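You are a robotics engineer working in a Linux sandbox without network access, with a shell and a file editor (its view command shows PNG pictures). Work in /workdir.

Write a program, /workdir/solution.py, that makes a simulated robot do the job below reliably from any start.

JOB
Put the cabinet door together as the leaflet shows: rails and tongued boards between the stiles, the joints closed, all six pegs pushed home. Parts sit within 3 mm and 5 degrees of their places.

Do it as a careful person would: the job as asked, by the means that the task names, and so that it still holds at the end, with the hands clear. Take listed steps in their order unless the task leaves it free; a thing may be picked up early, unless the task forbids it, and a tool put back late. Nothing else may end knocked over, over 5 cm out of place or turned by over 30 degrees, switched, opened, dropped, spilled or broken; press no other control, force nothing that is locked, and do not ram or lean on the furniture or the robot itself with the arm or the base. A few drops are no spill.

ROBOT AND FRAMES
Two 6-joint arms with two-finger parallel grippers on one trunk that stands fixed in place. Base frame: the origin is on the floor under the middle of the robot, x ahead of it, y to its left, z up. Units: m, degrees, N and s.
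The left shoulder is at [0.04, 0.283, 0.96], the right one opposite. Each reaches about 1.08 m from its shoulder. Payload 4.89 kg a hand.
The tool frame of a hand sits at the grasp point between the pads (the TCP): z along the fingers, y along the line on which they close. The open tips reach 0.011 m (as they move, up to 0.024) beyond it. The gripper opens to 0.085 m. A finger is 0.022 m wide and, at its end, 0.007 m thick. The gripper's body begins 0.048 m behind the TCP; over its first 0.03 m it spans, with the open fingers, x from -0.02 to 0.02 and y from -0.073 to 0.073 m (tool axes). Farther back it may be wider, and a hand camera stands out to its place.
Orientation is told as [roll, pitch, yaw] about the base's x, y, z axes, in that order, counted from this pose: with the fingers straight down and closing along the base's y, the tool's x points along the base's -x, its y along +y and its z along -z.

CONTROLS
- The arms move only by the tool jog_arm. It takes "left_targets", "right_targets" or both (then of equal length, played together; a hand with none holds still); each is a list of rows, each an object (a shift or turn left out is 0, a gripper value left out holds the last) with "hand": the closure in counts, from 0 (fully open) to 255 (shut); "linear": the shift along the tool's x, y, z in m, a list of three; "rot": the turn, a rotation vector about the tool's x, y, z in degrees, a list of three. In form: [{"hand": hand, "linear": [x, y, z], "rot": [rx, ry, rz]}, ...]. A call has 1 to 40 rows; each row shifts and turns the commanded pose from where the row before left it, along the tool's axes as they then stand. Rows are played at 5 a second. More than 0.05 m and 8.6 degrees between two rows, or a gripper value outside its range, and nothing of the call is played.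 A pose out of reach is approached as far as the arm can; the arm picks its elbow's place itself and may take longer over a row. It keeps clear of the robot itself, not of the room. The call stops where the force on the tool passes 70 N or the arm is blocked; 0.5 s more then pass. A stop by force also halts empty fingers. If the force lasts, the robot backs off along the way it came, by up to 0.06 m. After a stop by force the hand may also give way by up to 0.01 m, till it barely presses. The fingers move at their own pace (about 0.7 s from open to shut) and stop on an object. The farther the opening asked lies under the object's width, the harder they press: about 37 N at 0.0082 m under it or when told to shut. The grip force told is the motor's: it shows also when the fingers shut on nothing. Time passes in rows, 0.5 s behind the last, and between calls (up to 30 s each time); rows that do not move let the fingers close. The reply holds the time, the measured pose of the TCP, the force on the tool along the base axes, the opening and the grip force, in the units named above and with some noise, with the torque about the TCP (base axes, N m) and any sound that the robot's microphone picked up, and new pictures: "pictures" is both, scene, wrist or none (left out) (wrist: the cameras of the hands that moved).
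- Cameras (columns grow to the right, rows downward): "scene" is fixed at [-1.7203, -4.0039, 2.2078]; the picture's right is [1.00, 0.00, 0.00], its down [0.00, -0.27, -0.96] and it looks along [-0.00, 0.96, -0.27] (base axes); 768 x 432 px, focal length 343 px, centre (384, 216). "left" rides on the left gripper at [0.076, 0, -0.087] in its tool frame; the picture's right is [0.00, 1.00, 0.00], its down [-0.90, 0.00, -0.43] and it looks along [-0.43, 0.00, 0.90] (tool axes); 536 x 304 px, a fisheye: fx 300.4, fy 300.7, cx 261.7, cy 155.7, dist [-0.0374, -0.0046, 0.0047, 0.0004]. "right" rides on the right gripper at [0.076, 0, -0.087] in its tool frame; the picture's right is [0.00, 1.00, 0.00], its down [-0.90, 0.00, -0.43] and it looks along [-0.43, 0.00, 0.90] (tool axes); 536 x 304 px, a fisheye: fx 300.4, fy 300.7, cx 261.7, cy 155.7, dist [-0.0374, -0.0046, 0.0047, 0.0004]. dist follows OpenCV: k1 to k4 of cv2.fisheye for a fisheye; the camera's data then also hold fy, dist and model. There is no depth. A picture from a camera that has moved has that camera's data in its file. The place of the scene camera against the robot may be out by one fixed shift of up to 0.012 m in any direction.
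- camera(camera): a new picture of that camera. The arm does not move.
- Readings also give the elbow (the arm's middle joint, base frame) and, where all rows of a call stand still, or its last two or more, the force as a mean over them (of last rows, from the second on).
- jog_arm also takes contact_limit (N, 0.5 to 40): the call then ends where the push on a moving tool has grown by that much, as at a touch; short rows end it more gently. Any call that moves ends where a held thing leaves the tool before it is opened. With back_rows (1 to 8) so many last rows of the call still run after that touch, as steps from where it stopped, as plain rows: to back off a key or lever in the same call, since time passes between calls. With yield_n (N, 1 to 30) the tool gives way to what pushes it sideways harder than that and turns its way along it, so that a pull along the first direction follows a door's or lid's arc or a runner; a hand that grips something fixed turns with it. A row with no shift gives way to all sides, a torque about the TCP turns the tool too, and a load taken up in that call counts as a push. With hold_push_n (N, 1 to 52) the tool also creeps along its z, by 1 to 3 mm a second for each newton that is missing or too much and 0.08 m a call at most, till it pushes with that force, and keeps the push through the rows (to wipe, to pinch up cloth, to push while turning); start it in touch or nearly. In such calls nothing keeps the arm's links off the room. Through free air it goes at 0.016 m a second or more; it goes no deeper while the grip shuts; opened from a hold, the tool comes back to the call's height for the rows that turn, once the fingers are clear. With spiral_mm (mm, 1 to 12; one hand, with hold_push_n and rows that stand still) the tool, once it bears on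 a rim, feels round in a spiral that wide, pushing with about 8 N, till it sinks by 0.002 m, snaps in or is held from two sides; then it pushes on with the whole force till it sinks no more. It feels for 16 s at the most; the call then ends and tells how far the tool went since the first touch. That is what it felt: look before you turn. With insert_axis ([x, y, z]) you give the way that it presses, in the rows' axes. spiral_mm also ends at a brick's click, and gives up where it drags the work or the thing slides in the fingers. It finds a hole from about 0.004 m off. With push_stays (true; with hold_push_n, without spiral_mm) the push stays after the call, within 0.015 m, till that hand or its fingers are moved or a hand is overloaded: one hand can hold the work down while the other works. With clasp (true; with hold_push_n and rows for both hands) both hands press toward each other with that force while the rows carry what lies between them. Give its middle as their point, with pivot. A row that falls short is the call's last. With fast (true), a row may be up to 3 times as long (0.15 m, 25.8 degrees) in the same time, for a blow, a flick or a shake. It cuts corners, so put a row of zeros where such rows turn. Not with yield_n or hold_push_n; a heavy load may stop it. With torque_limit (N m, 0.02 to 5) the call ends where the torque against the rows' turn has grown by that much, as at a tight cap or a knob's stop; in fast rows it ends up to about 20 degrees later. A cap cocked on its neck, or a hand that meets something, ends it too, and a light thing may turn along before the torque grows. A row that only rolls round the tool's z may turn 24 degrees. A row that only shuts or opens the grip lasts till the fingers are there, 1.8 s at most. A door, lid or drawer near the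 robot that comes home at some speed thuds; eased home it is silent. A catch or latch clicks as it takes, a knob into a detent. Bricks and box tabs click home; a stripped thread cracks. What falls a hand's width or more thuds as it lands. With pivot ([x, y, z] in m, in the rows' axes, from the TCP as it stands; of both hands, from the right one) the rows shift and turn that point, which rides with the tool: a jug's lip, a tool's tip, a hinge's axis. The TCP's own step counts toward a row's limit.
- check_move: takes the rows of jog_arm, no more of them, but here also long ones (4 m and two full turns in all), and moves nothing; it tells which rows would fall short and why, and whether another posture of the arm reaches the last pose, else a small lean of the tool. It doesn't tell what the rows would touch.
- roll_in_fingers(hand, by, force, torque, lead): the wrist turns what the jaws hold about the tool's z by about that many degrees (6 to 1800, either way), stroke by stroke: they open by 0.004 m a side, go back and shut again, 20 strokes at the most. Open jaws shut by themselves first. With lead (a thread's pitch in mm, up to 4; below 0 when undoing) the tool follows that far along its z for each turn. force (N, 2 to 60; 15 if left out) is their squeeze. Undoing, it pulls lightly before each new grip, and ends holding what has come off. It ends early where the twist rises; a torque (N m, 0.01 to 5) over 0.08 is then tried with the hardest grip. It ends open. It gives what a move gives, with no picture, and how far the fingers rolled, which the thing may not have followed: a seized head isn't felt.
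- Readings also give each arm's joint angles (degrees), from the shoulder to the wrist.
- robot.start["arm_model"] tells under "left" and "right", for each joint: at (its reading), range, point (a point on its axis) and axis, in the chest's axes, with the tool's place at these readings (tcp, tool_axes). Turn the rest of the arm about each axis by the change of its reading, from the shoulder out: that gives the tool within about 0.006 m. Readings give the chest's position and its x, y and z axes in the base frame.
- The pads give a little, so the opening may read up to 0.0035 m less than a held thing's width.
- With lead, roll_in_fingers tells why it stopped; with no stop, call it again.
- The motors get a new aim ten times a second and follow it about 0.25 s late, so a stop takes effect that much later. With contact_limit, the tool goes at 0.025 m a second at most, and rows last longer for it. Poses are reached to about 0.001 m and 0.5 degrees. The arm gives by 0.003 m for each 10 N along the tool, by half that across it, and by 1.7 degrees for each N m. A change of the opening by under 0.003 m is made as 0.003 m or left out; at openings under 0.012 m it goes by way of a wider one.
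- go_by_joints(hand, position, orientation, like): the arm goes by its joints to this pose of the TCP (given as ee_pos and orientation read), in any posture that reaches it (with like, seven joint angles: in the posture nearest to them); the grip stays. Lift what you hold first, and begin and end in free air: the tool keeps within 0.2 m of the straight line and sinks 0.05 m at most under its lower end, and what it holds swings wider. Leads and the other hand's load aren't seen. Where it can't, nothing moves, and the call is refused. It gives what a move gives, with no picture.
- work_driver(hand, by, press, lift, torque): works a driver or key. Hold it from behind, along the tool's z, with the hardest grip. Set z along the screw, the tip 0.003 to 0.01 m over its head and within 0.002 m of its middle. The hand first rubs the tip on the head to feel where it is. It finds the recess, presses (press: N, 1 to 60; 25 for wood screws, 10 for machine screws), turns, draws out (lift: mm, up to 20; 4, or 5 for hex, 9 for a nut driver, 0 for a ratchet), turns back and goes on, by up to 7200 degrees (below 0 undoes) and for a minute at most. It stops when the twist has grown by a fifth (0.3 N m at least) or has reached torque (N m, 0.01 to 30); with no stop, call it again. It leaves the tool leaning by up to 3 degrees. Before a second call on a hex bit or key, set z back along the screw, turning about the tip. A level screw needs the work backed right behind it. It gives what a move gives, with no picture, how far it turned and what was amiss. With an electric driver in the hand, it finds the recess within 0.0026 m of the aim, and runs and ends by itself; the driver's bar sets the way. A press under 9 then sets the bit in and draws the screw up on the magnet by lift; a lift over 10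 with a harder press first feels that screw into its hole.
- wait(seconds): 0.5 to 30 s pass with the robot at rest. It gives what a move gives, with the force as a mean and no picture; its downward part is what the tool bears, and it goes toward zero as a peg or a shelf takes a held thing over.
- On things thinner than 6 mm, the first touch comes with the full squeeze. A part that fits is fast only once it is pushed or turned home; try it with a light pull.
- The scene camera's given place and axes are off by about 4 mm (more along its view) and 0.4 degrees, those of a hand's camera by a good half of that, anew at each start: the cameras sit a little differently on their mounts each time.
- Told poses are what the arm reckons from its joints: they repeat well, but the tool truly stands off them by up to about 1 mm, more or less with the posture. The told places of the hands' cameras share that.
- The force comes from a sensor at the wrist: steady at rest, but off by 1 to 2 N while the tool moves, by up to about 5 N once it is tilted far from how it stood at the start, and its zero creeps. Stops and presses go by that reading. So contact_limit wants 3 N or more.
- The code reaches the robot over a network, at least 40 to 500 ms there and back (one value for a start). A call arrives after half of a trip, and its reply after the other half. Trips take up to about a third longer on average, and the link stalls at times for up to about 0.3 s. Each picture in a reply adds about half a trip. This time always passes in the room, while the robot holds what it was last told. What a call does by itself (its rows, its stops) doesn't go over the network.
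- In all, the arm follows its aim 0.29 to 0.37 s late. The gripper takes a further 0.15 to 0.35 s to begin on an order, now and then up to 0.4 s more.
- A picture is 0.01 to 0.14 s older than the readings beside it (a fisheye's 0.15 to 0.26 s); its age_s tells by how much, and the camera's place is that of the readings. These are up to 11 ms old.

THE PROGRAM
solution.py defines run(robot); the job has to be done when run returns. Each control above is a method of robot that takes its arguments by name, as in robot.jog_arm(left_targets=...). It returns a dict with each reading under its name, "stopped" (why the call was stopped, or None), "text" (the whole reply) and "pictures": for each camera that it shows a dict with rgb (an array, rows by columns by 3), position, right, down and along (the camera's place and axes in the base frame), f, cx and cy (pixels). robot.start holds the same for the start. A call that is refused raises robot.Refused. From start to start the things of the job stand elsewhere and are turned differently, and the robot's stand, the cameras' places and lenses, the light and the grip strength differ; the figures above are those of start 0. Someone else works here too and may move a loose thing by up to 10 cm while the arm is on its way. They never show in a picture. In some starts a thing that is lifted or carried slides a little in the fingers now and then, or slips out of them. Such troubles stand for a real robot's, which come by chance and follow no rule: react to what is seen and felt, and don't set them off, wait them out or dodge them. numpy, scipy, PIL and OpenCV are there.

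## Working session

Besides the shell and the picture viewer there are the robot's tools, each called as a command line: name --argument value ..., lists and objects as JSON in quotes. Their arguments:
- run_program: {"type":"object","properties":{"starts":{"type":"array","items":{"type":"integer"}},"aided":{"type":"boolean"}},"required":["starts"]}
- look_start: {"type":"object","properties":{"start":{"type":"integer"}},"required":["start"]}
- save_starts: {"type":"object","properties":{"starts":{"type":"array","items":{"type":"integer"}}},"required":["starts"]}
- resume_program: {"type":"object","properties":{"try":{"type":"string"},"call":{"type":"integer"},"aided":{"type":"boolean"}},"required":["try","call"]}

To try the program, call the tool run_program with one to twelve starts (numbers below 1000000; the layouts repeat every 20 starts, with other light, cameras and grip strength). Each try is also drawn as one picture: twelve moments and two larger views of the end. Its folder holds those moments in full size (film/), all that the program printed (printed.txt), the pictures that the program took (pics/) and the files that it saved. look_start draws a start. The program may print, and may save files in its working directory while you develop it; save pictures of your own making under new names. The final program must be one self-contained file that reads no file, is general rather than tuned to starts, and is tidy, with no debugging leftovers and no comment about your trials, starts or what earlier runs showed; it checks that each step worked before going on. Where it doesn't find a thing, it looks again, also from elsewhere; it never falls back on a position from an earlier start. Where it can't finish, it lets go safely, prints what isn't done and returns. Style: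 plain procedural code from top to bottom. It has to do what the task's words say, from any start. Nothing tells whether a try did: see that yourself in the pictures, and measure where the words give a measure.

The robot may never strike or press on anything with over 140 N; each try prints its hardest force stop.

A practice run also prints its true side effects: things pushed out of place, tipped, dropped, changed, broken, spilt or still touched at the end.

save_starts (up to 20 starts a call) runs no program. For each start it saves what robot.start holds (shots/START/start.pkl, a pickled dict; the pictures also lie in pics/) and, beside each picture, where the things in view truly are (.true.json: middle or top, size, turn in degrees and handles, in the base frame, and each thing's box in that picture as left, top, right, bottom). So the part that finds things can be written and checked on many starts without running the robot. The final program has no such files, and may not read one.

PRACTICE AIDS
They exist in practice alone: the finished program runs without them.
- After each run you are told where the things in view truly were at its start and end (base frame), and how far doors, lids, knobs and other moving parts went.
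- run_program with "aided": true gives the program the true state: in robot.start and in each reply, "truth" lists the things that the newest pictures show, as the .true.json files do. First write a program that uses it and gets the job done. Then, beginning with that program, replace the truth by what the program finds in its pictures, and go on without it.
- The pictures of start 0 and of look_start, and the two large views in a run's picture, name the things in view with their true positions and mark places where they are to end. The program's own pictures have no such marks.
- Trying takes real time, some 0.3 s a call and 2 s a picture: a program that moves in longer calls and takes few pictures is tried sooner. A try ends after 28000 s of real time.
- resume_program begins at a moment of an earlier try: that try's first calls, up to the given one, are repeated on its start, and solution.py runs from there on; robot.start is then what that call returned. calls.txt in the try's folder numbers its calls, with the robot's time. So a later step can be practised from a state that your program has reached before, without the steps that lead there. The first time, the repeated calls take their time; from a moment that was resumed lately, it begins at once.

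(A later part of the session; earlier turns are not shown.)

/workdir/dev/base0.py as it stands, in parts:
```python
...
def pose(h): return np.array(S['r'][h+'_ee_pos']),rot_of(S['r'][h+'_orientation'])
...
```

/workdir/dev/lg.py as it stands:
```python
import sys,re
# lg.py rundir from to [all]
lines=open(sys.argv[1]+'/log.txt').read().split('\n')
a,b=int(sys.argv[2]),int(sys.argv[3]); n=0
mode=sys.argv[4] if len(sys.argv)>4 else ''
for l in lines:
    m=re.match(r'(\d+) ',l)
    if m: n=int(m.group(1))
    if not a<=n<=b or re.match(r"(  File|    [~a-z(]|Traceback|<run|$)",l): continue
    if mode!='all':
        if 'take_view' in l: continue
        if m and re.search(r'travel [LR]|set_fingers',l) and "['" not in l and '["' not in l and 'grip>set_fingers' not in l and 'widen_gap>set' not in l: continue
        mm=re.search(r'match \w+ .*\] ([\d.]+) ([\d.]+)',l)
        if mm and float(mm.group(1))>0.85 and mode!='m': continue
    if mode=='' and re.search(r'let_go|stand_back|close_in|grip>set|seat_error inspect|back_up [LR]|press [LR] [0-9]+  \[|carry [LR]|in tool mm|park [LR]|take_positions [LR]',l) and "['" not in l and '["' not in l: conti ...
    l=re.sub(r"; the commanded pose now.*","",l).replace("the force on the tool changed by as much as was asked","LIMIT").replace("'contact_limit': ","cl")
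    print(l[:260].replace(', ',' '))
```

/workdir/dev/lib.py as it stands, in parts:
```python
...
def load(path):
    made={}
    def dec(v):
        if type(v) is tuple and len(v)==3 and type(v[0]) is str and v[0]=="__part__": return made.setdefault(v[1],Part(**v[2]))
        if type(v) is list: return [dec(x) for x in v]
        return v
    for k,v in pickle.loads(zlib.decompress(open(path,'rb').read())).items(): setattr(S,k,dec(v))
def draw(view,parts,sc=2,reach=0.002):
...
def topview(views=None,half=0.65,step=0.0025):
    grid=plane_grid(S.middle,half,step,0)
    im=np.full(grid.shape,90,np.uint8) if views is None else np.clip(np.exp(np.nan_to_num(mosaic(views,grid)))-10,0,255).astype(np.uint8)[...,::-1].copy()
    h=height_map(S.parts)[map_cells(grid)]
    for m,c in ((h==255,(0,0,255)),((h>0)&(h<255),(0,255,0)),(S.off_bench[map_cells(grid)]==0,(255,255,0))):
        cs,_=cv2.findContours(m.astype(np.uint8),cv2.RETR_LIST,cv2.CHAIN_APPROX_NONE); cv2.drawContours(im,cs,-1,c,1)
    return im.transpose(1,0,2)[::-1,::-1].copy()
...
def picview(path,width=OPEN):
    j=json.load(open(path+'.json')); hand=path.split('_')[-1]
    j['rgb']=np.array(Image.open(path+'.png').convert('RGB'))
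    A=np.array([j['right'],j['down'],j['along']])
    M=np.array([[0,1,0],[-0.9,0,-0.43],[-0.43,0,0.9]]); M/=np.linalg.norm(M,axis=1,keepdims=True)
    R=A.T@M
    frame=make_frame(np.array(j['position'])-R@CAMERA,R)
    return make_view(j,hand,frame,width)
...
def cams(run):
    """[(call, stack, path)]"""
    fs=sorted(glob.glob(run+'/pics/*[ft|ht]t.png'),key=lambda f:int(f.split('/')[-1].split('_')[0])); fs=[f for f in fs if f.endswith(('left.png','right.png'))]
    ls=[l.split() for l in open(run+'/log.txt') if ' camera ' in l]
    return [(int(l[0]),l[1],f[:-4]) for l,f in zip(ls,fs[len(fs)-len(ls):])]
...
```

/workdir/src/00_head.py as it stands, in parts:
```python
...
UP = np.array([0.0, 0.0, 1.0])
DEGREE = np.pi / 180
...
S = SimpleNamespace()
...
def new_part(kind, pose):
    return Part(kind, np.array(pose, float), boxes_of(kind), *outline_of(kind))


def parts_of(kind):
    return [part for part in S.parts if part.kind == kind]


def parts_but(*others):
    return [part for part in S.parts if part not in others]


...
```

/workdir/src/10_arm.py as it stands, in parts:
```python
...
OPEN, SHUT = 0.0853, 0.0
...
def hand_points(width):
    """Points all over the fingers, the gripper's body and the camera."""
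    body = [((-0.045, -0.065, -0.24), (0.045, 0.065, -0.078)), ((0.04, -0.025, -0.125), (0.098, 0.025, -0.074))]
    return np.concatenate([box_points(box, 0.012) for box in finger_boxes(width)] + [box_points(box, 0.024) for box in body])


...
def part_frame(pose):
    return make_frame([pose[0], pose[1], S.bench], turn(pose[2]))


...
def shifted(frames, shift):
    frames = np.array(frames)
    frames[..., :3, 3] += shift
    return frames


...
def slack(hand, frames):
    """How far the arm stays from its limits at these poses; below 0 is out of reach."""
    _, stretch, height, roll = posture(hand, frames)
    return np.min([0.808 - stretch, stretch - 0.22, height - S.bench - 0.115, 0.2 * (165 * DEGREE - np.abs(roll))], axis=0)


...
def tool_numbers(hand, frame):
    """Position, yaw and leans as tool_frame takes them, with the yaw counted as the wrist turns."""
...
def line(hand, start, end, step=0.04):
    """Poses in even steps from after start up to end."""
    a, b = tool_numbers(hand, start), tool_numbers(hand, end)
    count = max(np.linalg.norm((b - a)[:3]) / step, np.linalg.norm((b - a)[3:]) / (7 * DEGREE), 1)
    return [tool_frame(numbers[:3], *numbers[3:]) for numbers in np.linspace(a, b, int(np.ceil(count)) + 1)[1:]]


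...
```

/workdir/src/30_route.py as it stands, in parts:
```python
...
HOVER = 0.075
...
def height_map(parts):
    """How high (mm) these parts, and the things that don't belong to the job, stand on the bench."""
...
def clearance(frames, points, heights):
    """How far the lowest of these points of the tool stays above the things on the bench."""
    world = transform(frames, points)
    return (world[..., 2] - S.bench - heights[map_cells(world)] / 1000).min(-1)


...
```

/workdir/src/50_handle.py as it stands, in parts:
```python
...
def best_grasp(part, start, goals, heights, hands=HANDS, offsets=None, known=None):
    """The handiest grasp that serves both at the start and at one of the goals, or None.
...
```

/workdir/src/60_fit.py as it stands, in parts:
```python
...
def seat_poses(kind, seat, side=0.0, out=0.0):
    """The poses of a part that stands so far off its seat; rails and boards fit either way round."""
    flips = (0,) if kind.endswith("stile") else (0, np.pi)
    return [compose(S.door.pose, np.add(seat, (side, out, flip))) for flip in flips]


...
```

```bash
cd /workdir && ls runs | tail -12; grep -n "TROUBLE\|saved" runs/021_start1/log.txt | head -30; python3 dev/lg.py runs/021_start1 175 235 m | cut -c1-230
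```

```text
014_start1
015_start1
016_start1
017_start1
018_start1
019_start1
020_start1
020_start18
020_start5
021_start1
021_start18
021_start5
59:== saved survey 36
95:== saved stile 60
196:== saved rail 126
259:== saved rail 166
329:== saved rail 207
381:  !! TROUBLE attempt>fit_part>press>close_in the fingers landed on something
392:  !! TROUBLE attempt>fit_part>press>close_in the fingers landed on something
403:  !! TROUBLE attempt>fit_part>press>close_in the fingers landed on something
414:  !! TROUBLE attempt>fit_part>press>close_in the fingers landed on something
425:  !! TROUBLE attempt>fit_part>press>close_in the fingers landed on something
436:  !! TROUBLE attempt>fit_part>press>close_in the fingers landed on something
447:  !! TROUBLE attempt>fit_part>press>close_in the fingers landed on something
458:  !! TROUBLE attempt>fit_part>press>close_in the fingers landed on something
175 t=456 fit_part>bring>carry>carry L 9 {cl9} [0.767 -0.1788 0.768] [0.1 -8.1 -2.6] F [0.9 0.7 2.2] w 0.0439 g44  
177 t=460 bring>carry>carry>let_go L 4  [0.767 -0.1791 0.8412] [0.1 -8.1 -2.6] F [0.2 0.7 0.8] w 0.068   
     match update rail [0.7689 -0.1788 -2.7049] 0.97 0.80 (0.8 0.3 0.3)
     match update board [0.8951 -0.2628 173.7905] 0.63 0.45 (0.1 0.2 -0.2)
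     match update board [0.7093 -0.2697 178.6402] 1.00 0.65 (0.3 0.3 -0.4)
     match update board [0.7469 -0.3946 21.2234] 0.67 0.50 (0.4 1.3 0.2)
     seat_error inspect rail 0.148 side 0.3 out 40.4 turn -0.02
180 t=467 inspect>views_of>travel>park L 18  [0.4803 0.37 1.0006] [0.4 0.0 0.3] F [0.1 0.6 -0.2] w 0.085   
     match relocate plain stile [0.6537 -0.0249 -92.691] 0.97 0.70 (-0.1 0.7 0.3)
     match relocate rail [0.7687 -0.1792 -2.6176] 0.76 0.98 (0.7 -0.1 0.4)
     match update board [0.8949 -0.2632 173.7777] 1.00 0.47 (-0.1 -0.2 -0.2)
     match update board [0.7091 -0.2702 178.5625] 1.00 0.76 (0.1 -0.2 -0.4)
     match update board [0.747 -0.3957 21.3917] 1.00 1.00 (0.1 0.2 0.4)
     seat_error fit_part rail 0.148 side 0.7 out 40.2 turn 0.07
186 t=484 fit_part>feed>take_positions>close_in L 16 {cl7} [0.5995 -0.1547 0.7629] [-0.1 -27.0 -3.0] F [0.2 0.6 1.0] w 0.0698   
187 t=486 attempt>fit_part>feed>take_positions L 3  [0.607 -0.1551 0.7628] [0.0 -27.0 -3.0] F [-0.1 0.8 1.3] w 0.0698   
     match update rail [0.7683 -0.1791 -2.7037] 0.81 0.61 (0.3 -0.1 0.3)
     match update board [0.8948 -0.2632 173.7775] 1.00 0.52 (-0.2 -0.2 -0.2)
     match update board [0.7088 -0.27 178.3719] 1.00 0.51 (-0.2 0.0 -0.6)
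     match update board [0.7467 -0.3951 21.1145] 1.00 0.47 (0.0 0.9 0.1)
191 t=494 feed>grip>grip>close_in R 15 {cl7} [0.809 -0.1809 0.7652] [-0.1 -0.2 -2.4] F [-1.0 -0.3 0.4] w 0.059   
192 t=497 feed>grip>grip>set_fingers R 1  [0.8089 -0.181 0.7654] [-0.1 -0.2 -2.5] F [-0.8 -0.2 0.0] w 0.0439 g44  
     match grip rail [0.7683 -0.1789 -2.6134] 1.00 0.00 (0.3 0.1 0.4)
     grip rail right in tool mm [-0.7 -0.2  0. ] deg [ 0.1  -0.2  -0.11]
194 t=501 attempt>fit_part>feed>slide R 12 {cl25} [0.7733 -0.1793 0.7655] [-0.1 -0.8 -2.6] F [9.7 -1.1 0.1] w 0.0439 g43 ('oF' [-9.0 2.8 1.4] 0.7625) 
196 t=505 attempt>fit_part>feed>let_go R 4  [0.7699 -0.1785 0.839] [-0.1 -0.3 -2.6] F [-0.7 -0.3 -0.6] w 0.0508   
198 t=509 attempt>fit_part>press>take_positions L 2  [0.6121 -0.1554 0.7635] [0.0 -27.0 -2.9] F [-1.4 0.5 1.4] w 0.0698   
200 t=515 attempt>fit_part>press>close_in R 16 {cl7} [0.8709 -0.1827 0.7671] [-0.2 -0.1 -2.5] F [-0.8 0.0 0.1] w 0.013   
201 t=520 attempt>fit_part>press R 18 {cl40} [0.8227 -0.1843 0.7683] [-0.3 -2.0 -2.4] F [30.7 -5.7 -1.8] w 0.0133 g2 ('oF' [-28.6 6.0 4.1] 0.7632) 
202 t=522 attempt>fit_part>press R 9  [0.8417 -0.1813 0.7674] [-0.2 -0.1 -2.5] F [-1.0 0.0 -0.2] w 0.013   ['stopped in row 6 (left hand): the held thing left the tool; the commanded pose is now the measured one']
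203 t=524 attempt>fit_part>press>resume R 5  [0.8404 -0.1822 0.8425] [-0.2 -0.1 -2.5] F [-0.8 -0.4 -0.5] w 0.013   
     seat_error inspect rail 0.148 side 0.0 out -0.0 turn 0.00
204 t=527 views_of>travel>park>stand_back L 8  [0.6043 -0.1543 0.8374] [0.3 -27.1 -2.9] F [0.8 1.1 0.9] w 0.0706   
205 t=531 inspect>views_of>travel>park L 17  [0.4802 0.3713 0.9998] [-0.3 0.1 0.3] F [0.3 0.7 -0.2] w 0.0853   
     match relocate plain stile [0.6566 -0.026 -91.9097] 0.96 0.68 (0.0 0.6 0.1)
     match relocate rail [0.734 -0.1751 -0.7098] 1.00 0.64 (-0.0 -0.1 0.3)
     match update board [0.8946 -0.263 173.9429] 1.00 0.48 (-0.4 -0.1 -0.1)
     match update board [0.7091 -0.2701 178.5822] 0.98 1.00 (0.1 -0.1 -0.4)
     match update board [0.7468 -0.3954 21.4244] 1.00 1.00 (0.0 0.6 0.4)
     seat_error fit_part rail 0.148 side -1.6 out 0.3 turn 1.20
== saved rail 207
     seat_error fit_part board 0.1 side 128.9 out 163.7 turn -4.15
     match update board [0.8951 -0.2632 173.767] 1.00 1.00 (0.2 -0.2 -0.2)
     match update board [0.9571 -0.3892 29.0162] 1.00 0.44 (0.0 -0.2 0.0)
     match update board [0.7473 -0.3954 21.2515] 0.96 0.36 (0.5 0.5 0.3)
211 t=544 carry>grip>grip>close_in R 15 {cl7} [0.8955 -0.2633 0.7636] [-0.1 0.0 -6.0] F [-0.5 0.1 0.0] w 0.0745   
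212 t=546 carry>grip>grip>set_fingers R 1  [0.8954 -0.2632 0.764] [-0.1 0.0 -6.3] F [-1.0 -0.2 0.2] w 0.0511 g44  
     match grip board [0.8951 -0.2627 173.7461] 1.00 0.41 (0.0 0.3 -0.3)
     grip board right in tool mm [-0.4 -0.5  0. ] deg [0.1  0.   0.05]
214 t=550 fit_part>bring>carry>carry R 10  [0.8805 -0.1311 0.7884] [-0.1 0.1 -2.2] F [-0.8 -0.2 -0.6] w 0.0511 g43  
215 t=553 fit_part>bring>carry>carry R 9 {cl9} [0.8806 -0.1309 0.7641] [-0.1 0.0 -2.2] F [-0.9 -0.3 0.7] w 0.0511 g43  
217 t=557 bring>carry>carry>let_go R 4  [0.8804 -0.1309 0.8384] [-0.1 -0.1 -2.2] F [-0.8 -0.1 0.1] w 0.0742   
     match update board [0.88 -0.1306 177.9267] 1.00 1.00 (-0.0 0.4 -0.1)
     seat_error inspect board 0.1 side -2.9 out 144.7 turn -0.16
     relocate weak plain stile 0.72 (-0.1 0.2 0.0)
     tenons 0.3/-0.4 0.1/0.3 -3.4/0.7 door [ 6.4  4.9 -2.2]
     match relocate board [0.8802 -0.1309 177.9073] 1.00 1.00 (0.2 0.1 -0.1)
     match update board [0.7091 -0.2699 178.6049] 1.00 0.54 (0.1 0.1 -0.4)
     match update board [0.9568 -0.389 29.1273] 1.00 0.37 (-0.2 0.1 0.1)
     match update board [0.7467 -0.3951 21.1939] 1.00 0.55 (0.1 1.0 0.2)
     seat_error fit_part board 0.1 side -2.7 out 145.4 turn -0.14
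225 t=575 fit_part>feed>take_positions>close_in L 15 {cl7} [0.609 -0.0935 0.7605] [-0.1 -12.0 -1.7] F [0.4 0.8 0.6] w 0.0706   
226 t=576 attempt>fit_part>feed>take_positions L 3  [0.617 -0.0935 0.7601] [-0.1 -12.0 -1.7] F [0.3 0.6 0.3] w 0.0706   
     match update board [0.8802 -0.1305 177.8736] 1.00 0.72 (0.1 0.5 -0.1)
230 t=585 feed>grip>grip>close_in R 16 {cl7} [0.9205 -0.132 0.7636] [0.0 -0.2 -2.2] F [-0.6 -0.1 -0.2] w 0.0659   
231 t=587 feed>grip>grip>set_fingers R 1  [0.9203 -0.1321 0.7638] [0.0 0.1 -2.1] F [-0.5 -0.2 0.1] w 0.0515 g43  
     match grip board [0.8801 -0.1312 177.8566] 0.25 0.00 (-71.9 -0.4 -1.1)
     grip board right in tool mm [-0.2 -0.1  0. ] deg [ 0.    0.1  -0.03]
233 t=594 fit_part>feed>thread_board>slide R 25 {cl15} [0.8455 -0.134 0.7641] [0.0 0.1 -2.1] F [-0.6 -0.3 -0.3] w 0.0515 g43  
235 t=598 attempt>fit_part>feed>let_go R 4  [0.8451 -0.134 0.8394] [0.0 0.1 -2.1] F [-0.8 0.0 -0.4] w 0.0583   
```

```bash
cd /workdir && grep -n "TROUBLE\|saved" runs/021_start5/log.txt | head -30; grep -n "TROUBLE\|saved" runs/021_start18/log.txt | head -30; ls runs/021_start5 | head -30
```

```text
59:== saved survey 36
77:== saved stile 48
162:== saved rail 100
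174:  !! TROUBLE fit_part>bring>carry>carry the rail slipped on the way
218:  !! TROUBLE feed>grip>grip>close_in the fingers landed on something
229:  !! TROUBLE grip>grip>hover_over>look_here the rail is not where it was
300:== saved rail 185
313:  !! TROUBLE fit_part>bring>carry>carry the rail slipped on the way
383:== saved rail 238
443:== saved board 276
445:  !! TROUBLE grip>grip>hover_over>travel there is no way for the right hand
447:  !! TROUBLE grip>grip>hover_over>travel there is no way for the right hand
449:  !! TROUBLE grip>grip>hover_over>travel there is no way for the right hand
451:  !! TROUBLE grip>grip>hover_over>travel there is no way for the right hand
453:  !! TROUBLE grip>grip>hover_over>travel there is no way for the right hand
455:  !! TROUBLE grip>grip>hover_over>travel there is no way for the right hand
457:  !! TROUBLE grip>grip>hover_over>travel there is no way for the right hand
459:  !! TROUBLE grip>grip>hover_over>travel there is no way for the right hand
57:== saved survey 34
94:== saved stile 58
179:== saved rail 109
192:  !! TROUBLE fit_part>bring>carry>carry the rail slipped on the way
237:  !! TROUBLE attempt>find_lost a rail is not to be found
263:  !! TROUBLE grip>grip>hover_over>look_here the rail is not where it was
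275:  !! TROUBLE grip>grip>hover_over>look_here the rail is not where it was
287:  !! TROUBLE grip>grip>hover_over>look_here the rail is not where it was
299:  !! TROUBLE grip>grip>hover_over>look_here the rail is not where it was
311:  !! TROUBLE grip>grip>hover_over>look_here the rail is not where it was
327:  !! TROUBLE grip>grip>hover_over>look_here the rail is not where it was
calls.txt
film
film.png
log.txt
pics
printed.txt
solution.py
state_0036_survey.bin
state_0048_stile.bin
state_0100_rail.bin
state_0185_rail.bin
state_0238_rail.bin
state_0276_board.bin
```

```bash
cd /workdir && python3 dev/lg.py runs/021_start1 236 256 all | cut -c1-250; echo; python3 dev/lg.py runs/021_start5 238 280 | cut -c1-250
```

```text
236 t=600 fit_part>press>take_positions>travel R 5  [0.8951 -0.1347 0.8422] [0.0 0.1 -2.1] F [-1.2 -0.2 0.0] w 0.0205   
237 t=602 attempt>fit_part>press>take_positions L 1  [0.6185 -0.0939 0.7602] [-0.1 -12.0 -1.7] F [-1.7 0.2 0.5] w 0.0706   
238 t=603 fit_part>press>close_in>set_fingers R 1  [0.8951 -0.1346 0.8423] [0.0 0.1 -2.1] F [-1.2 -0.5 0.2] w 0.0205   
239 t=607 attempt>fit_part>press>close_in R 15 {cl7} [0.895 -0.1347 0.7819] [0.0 0.1 -2.1] F [-0.3 -0.1 1.4] w 0.0205   ["stopped in row 15 (right hand): LIMIT
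240 t=608 attempt>fit_part>press>close_in R 2  [0.8944 -0.134 0.8414] [0.0 0.0 -1.7] F [-0.8 -0.1 -0.4] w 0.0205   
  !! TROUBLE attempt>fit_part>press>close_in the fingers landed on something
241 t=611 attempt>free_hands>stand_back L 8  [0.6107 -0.0944 0.8363] [-0.1 -12.0 -1.7] F [0.5 0.6 0.0] w 0.0706   
     seat_error fit_part board 0.1 side 1.4 out 70.7 turn -0.18
242 t=613 fit_part>press>take_positions>travel R 4  [0.8922 -0.134 0.8417] [0.1 -0.1 -1.8] F [-0.7 0.1 -0.3] w 0.0205   
243 t=615 fit_part>press>take_positions>travel L 4  [0.6079 -0.1243 0.8364] [-0.1 -12.0 -1.7] F [0.5 1.1 0.3] w 0.0706   
244 t=616 press>take_positions>close_in>set_fingers L 1  [0.608 -0.1243 0.8365] [-0.1 -12.0 -1.7] F [0.6 1.2 0.1] w 0.0706   
245 t=621 fit_part>press>take_positions>close_in L 16 {cl7} [0.6075 -0.1241 0.7613] [0.0 -12.0 -2.2] F [0.5 0.3 0.8] w 0.0706   
246 t=622 attempt>fit_part>press>take_positions L 3  [0.6168 -0.1247 0.7611] [0.0 -11.9 -2.3] F [0.4 0.3 0.5] w 0.0706   
247 t=624 fit_part>press>close_in>set_fingers R 1  [0.8922 -0.134 0.8417] [0.1 -0.1 -1.8] F [-0.7 -0.2 -0.2] w 0.0205   
248 t=628 attempt>fit_part>press>close_in R 15 {cl7} [0.8924 -0.1342 0.7819] [0.0 -0.1 -1.8] F [-0.8 -0.1 0.9] w 0.0205   ["stopped in row 15 (right hand): LIMIT
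249 t=629 attempt>fit_part>press>close_in R 2  [0.8923 -0.134 0.8419] [0.0 -0.1 -2.3] F [-0.6 0.1 -0.5] w 0.0205   
  !! TROUBLE attempt>fit_part>press>close_in the fingers landed on something
250 t=632 attempt>free_hands>stand_back L 8  [0.6094 -0.1241 0.8366] [-0.1 -12.0 -2.2] F [0.6 0.8 0.5] w 0.0706   
     seat_error fit_part board 0.1 side 1.4 out 70.7 turn -0.18
251 t=633 fit_part>press>take_positions>travel R 2  [0.8924 -0.1339 0.8417] [0.0 -0.1 -2.3] F [-0.4 -0.1 -0.5] w 0.0205   
252 t=635 fit_part>press>take_positions>travel L 4  [0.6078 -0.1241 0.8365] [-0.1 -12.0 -2.2] F [0.8 0.5 0.4] w 0.0706   
253 t=636 press>take_positions>close_in>set_fingers L 1  [0.6078 -0.1241 0.8364] [-0.1 -12.0 -2.2] F [0.8 0.5 0.4] w 0.0706   
254 t=641 fit_part>press>take_positions>close_in L 16 {cl7} [0.6073 -0.1243 0.7615] [0.0 -11.9 -1.7] F [0.3 0.8 0.3] w 0.0706   
255 t=642 attempt>fit_part>press>take_positions L 3  [0.6166 -0.1245 0.7609] [0.0 -11.9 -1.8] F [0.3 0.4 0.5] w 0.0706   
256 t=644 fit_part>press>close_in>set_fingers R 1  [0.8925 -0.1339 0.8417] [0.0 -0.1 -2.3] F [-0.6 -0.3 -0.6] w 0.0205   

     seat_error fit_part rail 0.148 side -0.7 out 0.2 turn 0.61
== saved rail 238
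     seat_error fit_part board 0.1 side 165.1 out -11.7 turn 9.13
     tenons 1.3/0.2 0.2/0.2 -1.3/0.2 door [3.  1.3 0.2]
     seat_error fit_part board 0.1 side -3.1 out 144.0 turn -0.15
264 t=552 fit_part>feed>thread_board>slide R 25 {cl15} [0.8425 -0.167 0.7641] [0.3 -0.2 0.3] F [0.1 -0.2 0.1] w 0.0512 g28  
271 t=569 attempt>fit_part>press R 26 {cl40} [0.805 -0.1676 0.7685] [0.3 -1.4 -0.1] F [21.5 -2.2 0.5] w 0.0204  ('oF' [-20.4 -0.9 0.6] 0.7599) 
     tenons 0.4/-0.0 -0.5/0.0 1.6/0.3 door [ 3.2  3.2 -0.6]
     seat_error fit_part board 0.1 side -0.7 out 0.2 turn 1.15
== saved board 276
     seat_error fit_part board 0.048 side 189.4 out 283.2 turn -16.26
  !! TROUBLE grip>grip>hover_over>travel there is no way for the right hand
     seat_error fit_part board 0.048 side 189.4 out 283.2 turn -16.26
  !! TROUBLE grip>grip>hover_over>travel there is no way for the right hand
     seat_error fit_part board 0.048 side 189.4 out 283.2 turn -16.26
  !! TROUBLE grip>grip>hover_over>travel there is no way for the right hand
     seat_error fit_part board 0.048 side 189.4 out 283.2 turn -16.26
  !! TROUBLE grip>grip>hover_over>travel there is no way for the right hand
     seat_error fit_part board 0.048 side 189.4 out 283.2 turn -16.26
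  !! TROUBLE grip>grip>hover_over>travel there is no way for the right hand
     seat_error fit_part board 0.048 side 189.4 out 283.2 turn -16.26
  !! TROUBLE grip>grip>hover_over>travel there is no way for the right hand
     seat_error fit_part board 0.048 side 189.4 out 283.2 turn -16.26
  !! TROUBLE grip>grip>hover_over>travel there is no way for the right hand
     seat_error fit_part board 0.048 side 189.4 out 283.2 turn -16.26
  !! TROUBLE grip>grip>hover_over>travel there is no way for the right hand
    _carry0(part plan)
```

View /workdir/runs/021_start5/film.png

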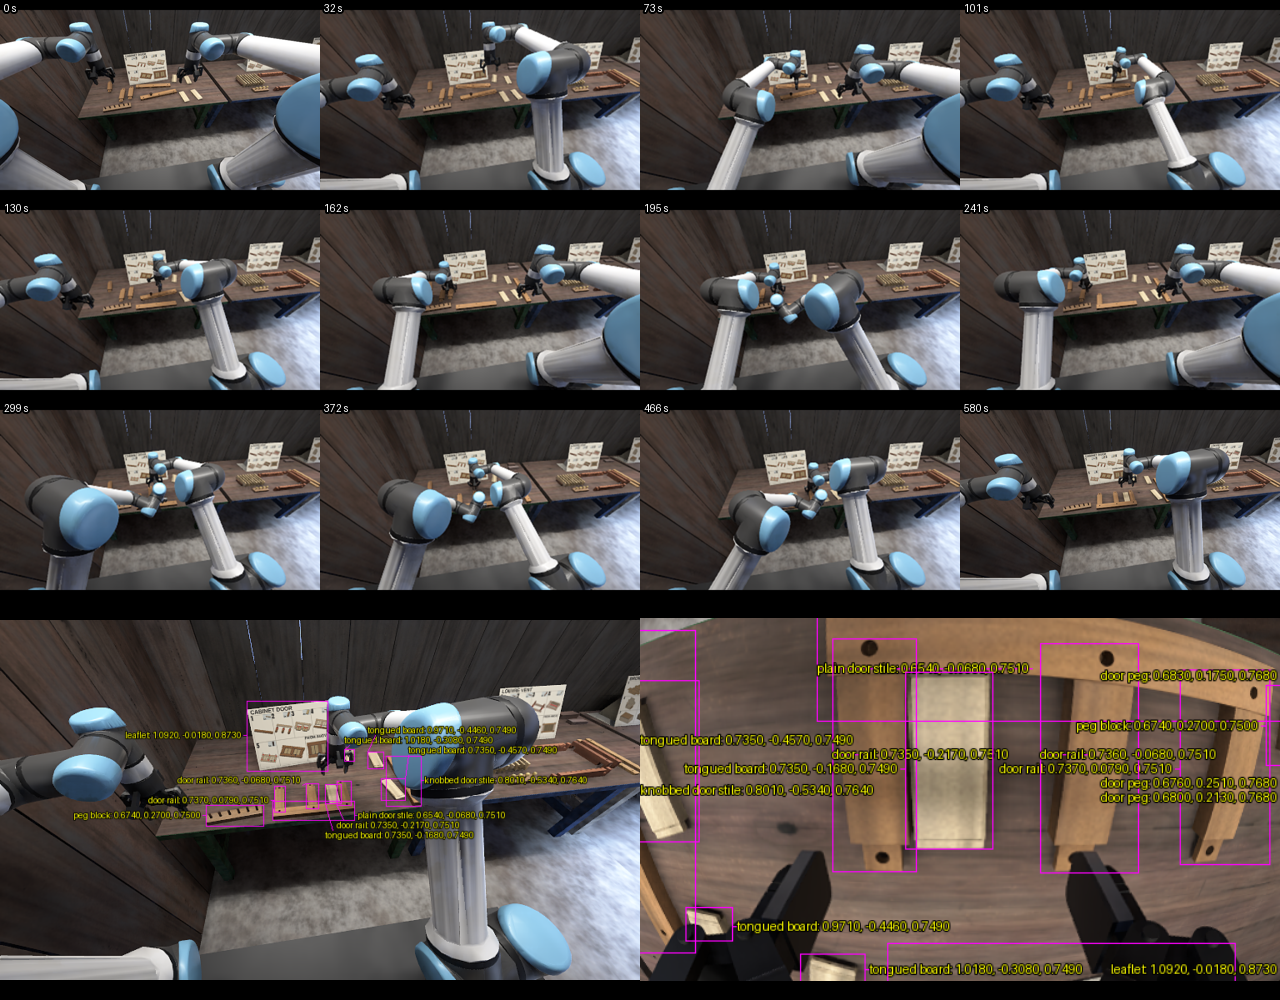

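```bash
cd /workdir && grep -h -B3 "slipped" runs/*/log.txt | grep "carry [LR]" | cut -c1-260; echo; for r in runs/*/; do if [ -f $r/log.txt ]; then echo $r $(grep -c "carry>carry [LR] [0-9]*  \[\|bring>carry [LR] [0-9]*  \[" $r/log.txt) $(grep -c slipped $r/log.txt); fi; done | tr '\n' ';'; grep -h "match grip" runs/02*/log.txt | awk '{print $(NF-4), $(NF-3), $(NF-2), $3}' | sort | head -20
```

```text
116 t=244 fit_part>bring>carry L 17  [0.5268, 0.6732, 0.8124] [0.2, -0.1, 38.9] F [0.6, -0.2, -0.3] w 0.0 g25  ['stopped in row 5 (left hand): the held thing left the tool; the commanded pose is now the measured one']
68 t=165 fit_part>bring>carry L 9  [0.7734, 0.0848, 0.7908] [-0.1, -0.4, -0.2] F [0.1, 0.0, 0.4] w 0.0308 g1  ['stopped in row 7 (left hand): the held thing left the tool; the commanded pose is now the measured one']
116 t=246 fit_part>bring>carry>carry L 17  [0.6463, 0.4824, 0.8123] [0.2, -0.1, 43.1] F [-0.2, 0.5, 0.8] w 0.012 g2  ['stopped in row 11 (left hand): the held thing left the tool; the commanded pose is now the measured one']
107 t=241 fit_part>bring>carry>carry L 15  [0.8172, 0.1828, 0.8127] [0.1, 0.2, -2.6] F [-0.2, -0.1, 0.2] w 0.0 g14  ['stopped in row 5 (left hand): the held thing left the tool; the commanded pose is now the measured one']
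193 t=406 fit_part>bring>carry>carry L 28  [0.9303, 0.3117, 0.8147] [-0.1, -16.2, 7.2] F [-0.9, -1.2, -0.1] w 0.0 g10  ['stopped in row 6 (left hand): the held thing left the tool; the commanded pose is now the measured one']

runs/010_start0/ 0 0;runs/010_start18/ 0 0;runs/011_start1/ 0 0;runs/011_start18/ 0 0;runs/011_start5/ 0 0;runs/011_start7/ 0 0;runs/011_start8/ 0 0;runs/012_start1/ 2 0;runs/013_start0/ 2 0;runs/013_start1/ 2 0;runs/014_start1/ 3 0;runs/015_start1/ 1 0;runs/016_start1/ 0 0;runs/017_start1/ 4 0;runs/018_start1/ 2 0;runs/019_start1/ 3 0;runs/020_start1/ 2 0;runs/020_start18/ 3 3;runs/020_start5/ 2 3;runs/021_start1/ 6 0;runs/021_start18/ 5 1;runs/021_start5/ 9 2;0.25 0.00 (-71.9 board
0.68 0.00 (1.3 knobbed
0.80 0.00 (0.8 knobbed
0.91 0.00 (-1.4 knobbed
1.00 0.00 (-0.2 knobbed
1.00 0.00 (-0.2 plain
1.00 0.00 (-0.2 rail
1.00 0.00 (-0.4 rail
1.00 0.00 (-0.8 rail
1.00 0.00 (-0.9 knobbed
1.00 0.00 (-1.2 plain
1.00 0.00 (0.0 knobbed
1.00 0.00 (0.1 rail
1.00 0.00 (0.3 rail
1.00 0.00 (0.3 rail
1.00 0.00 (0.6 board
1.00 0.00 (0.6 rail
1.00 0.00 (0.8 plain
1.00 0.00 (0.8 rail
1.00 0.00 (1.0 knobbed
```

```bash
cd /workdir && cat > /tmp/t.py <<'E'
exec(open('dev/lib.py').read())
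load('runs/021_start5/state_0276_board.bin')
for p in S.parts: print(p.kind,p.pose)
cv2.imwrite('/tmp/o.png',topview())
part=min(parts_of('board'),key=lambda p:np.linalg.norm(p.pose[:2]-[1.018,-0.308]))
goals=seat_poses('board',S.steps[0][1],0,0.144)
h=height_map(parts_but(part))
plan=best_grasp(part,part.pose,goals,h); print(plan)
if plan:
    f=shifted(part_frame(part.pose)@plan.grasp,HOVER*UP)
    print(tool_numbers(plan.hand,f),slack(plan.hand,f),clearance(f,hand_points(OPEN),height_map(S.parts)))
    print(tool_numbers(plan.hand,S.aim[plan.hand]))
    ac=np.array(line(plan.hand,S.aim[plan.hand],f,0.015)); print(clearance(ac,hand_points(OPEN),height_map(S.parts)), slack(plan.hand,ac))
E
python3 /tmp/t.py
```

```text
plain stile [ 0.6534 -0.0679 -1.5778]
knobbed stile [ 0.8002 -0.5338  3.1427]
peg block [0.674  0.27   1.6629]
board [ 1.0169 -0.3078  2.8509]
board [ 0.9699 -0.4471 -0.0086]
board [ 0.735  -0.4566  0.2253]
namespace(hand='right', grasp=array([[ 0.9613, -0.    , -0.2756,  0.0039],
       [-0.    , -1.    ,  0.    , -0.    ],
       [-0.2756,  0.    , -0.9613,  0.0265],
       [ 0.    ,  0.    ,  0.    ,  1.    ]]), goal=array([ 0.8791, -0.1174,  3.1346]), cost=np.float64(0.3914367115764672), action=<function carry at 0x7f643ffff740>, widths=(np.float64(0.075), np.float64(0.075)))
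[ 1.0132 -0.3067  0.8414 -0.2907  0.2793 -0.    ] 0.010516844564555372 -0.1292095514686611
[ 0.7336 -0.1671  0.8928  0.004   0.0003  0.0001]
[ 0.1174  0.115   0.1125  0.11    0.1145  0.1141  0.1246  0.1221  0.1197  0.1172  0.1148  0.1123  0.1099  0.1074  0.105   0.1025  0.1001  0.0976  0.0952  0.0928 -0.1235 -0.1292] [0.1707 0.1648 0.1587 0.1524 0.1459 0.1392 0.1324 0.1253 0.1182 0.1108 0.1033 0.0956 0.0878 0.0798 0.0716 0.0634 0.0549 0.0463 0.0376 0.0287 0.0197 0.0105]
```

View /tmp/o.png

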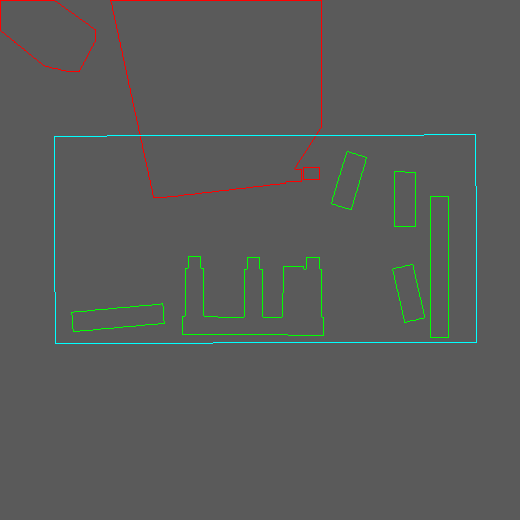

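```bash
cd /workdir && ls shots | head -30; python3 - <<'E'
import json,glob,numpy as np
for s in range(20):
    T={}
    for f in glob.glob(f'/workdir/shots/{s}/**/*.true.json',recursive=True):
        j=json.load(open(f)); th=j['things'] if isinstance(j,dict) else j
        for t in th:
            c=t.get('centre') or t.get('top') or t.get('middle')
            T[(t['name'],round(c[0],3),round(c[1],3))]=t
    L=[t for k,t in T.items() if k[0]=='leaflet']
    print(s,len(T),[(t.get('centre'),t.get('size'),t.get('yaw')) for t in L])
E
```

```text
0
1
10
11
12
13
14
15
16
17
18
19
2
3
4
5
6
7
8
9
0 16 []
1 16 []
2 16 []
3 16 []
4 16 []
5 16 []
6 16 []
7 16 []
8 16 []
9 16 []
10 16 []
11 16 []
12 16 []
13 16 []
14 16 []
15 16 []
16 16 []
17 16 []
18 15 []
19 16 []
```

```bash
cd /workdir && cat > /tmp/t.py <<'E'
exec(open('dev/lib.py').read())
load('runs/021_start5/state_0036_survey.bin')
cs=cams('runs/021_start5')
views=[picview(p) for n,s,p in cs[:8]]
im=topview(views,half=0.6,step=0.0015)
cv2.imwrite('/tmp/o.png',im[:560])
E
python3 /tmp/t.py; grep -h leaflet runs/021_start5/pics/*.true.json | head -3; python3 - <<'E'
import json,glob
for f in sorted(glob.glob('/workdir/runs/021_start5/pics/*.true.json'))[:12]:
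    j=json.load(open(f))
    for t in (j['things'] if isinstance(j,dict) else j):
        if t['name']=='leaflet': print(t); raise SystemExit
E
```

```text
grep: runs/021_start5/pics/*.true.json: No such file or directory
```

View /tmp/o.png

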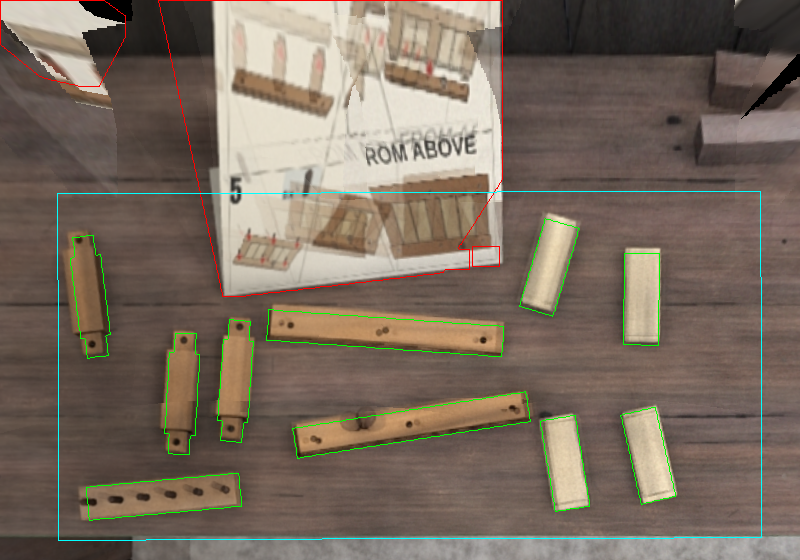

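```bash
cd /workdir && cat > /tmp/t.py <<'E'
exec(open('dev/lib.py').read())
load('runs/021_start1/state_0207_rail.bin')
cs=[c for c in cams('runs/021_start1') if 'grip>take_view' in c[1] or 'grip>grip>take' in c[1]]
print([(c[0],c[1][-30:]) for c in cs])
ims=[]
for n,s,p in [c for c in cs if c[0] in (193,213,232)]+cs[:1]:
    v=picview(p,0.051 if n>200 else 0.044)
    pose={193:('rail',[0.7683,-0.1789,-2.6*DEGREE]),213:('board',[0.8951,-0.2627,173.75*DEGREE]),232:('board',[0.8801,-0.1312,177.86*DEGREE])}.get(n)
    ims.append(draw(v,[new_part(*pose)] if pose else [],sc=1))
cv2.imwrite('/tmp/o.png',np.vstack([np.hstack(ims[:2]),np.hstack(ims[2:4])]))
E
python3 /tmp/t.py
```

```text
[(42, 'carry>grip>grip>take_view'), (54, 'carry>grip>grip>take_view'), (67, 'carry>grip>grip>take_view'), (86, 'feed>grip>grip>take_view'), (132, 'carry>grip>grip>take_view'), (152, 'feed>grip>grip>take_view'), (173, 'carry>grip>grip>take_view'), (193, 'feed>grip>grip>take_view'), (213, 'carry>grip>grip>take_view'), (232, 'feed>grip>grip>take_view')]
```

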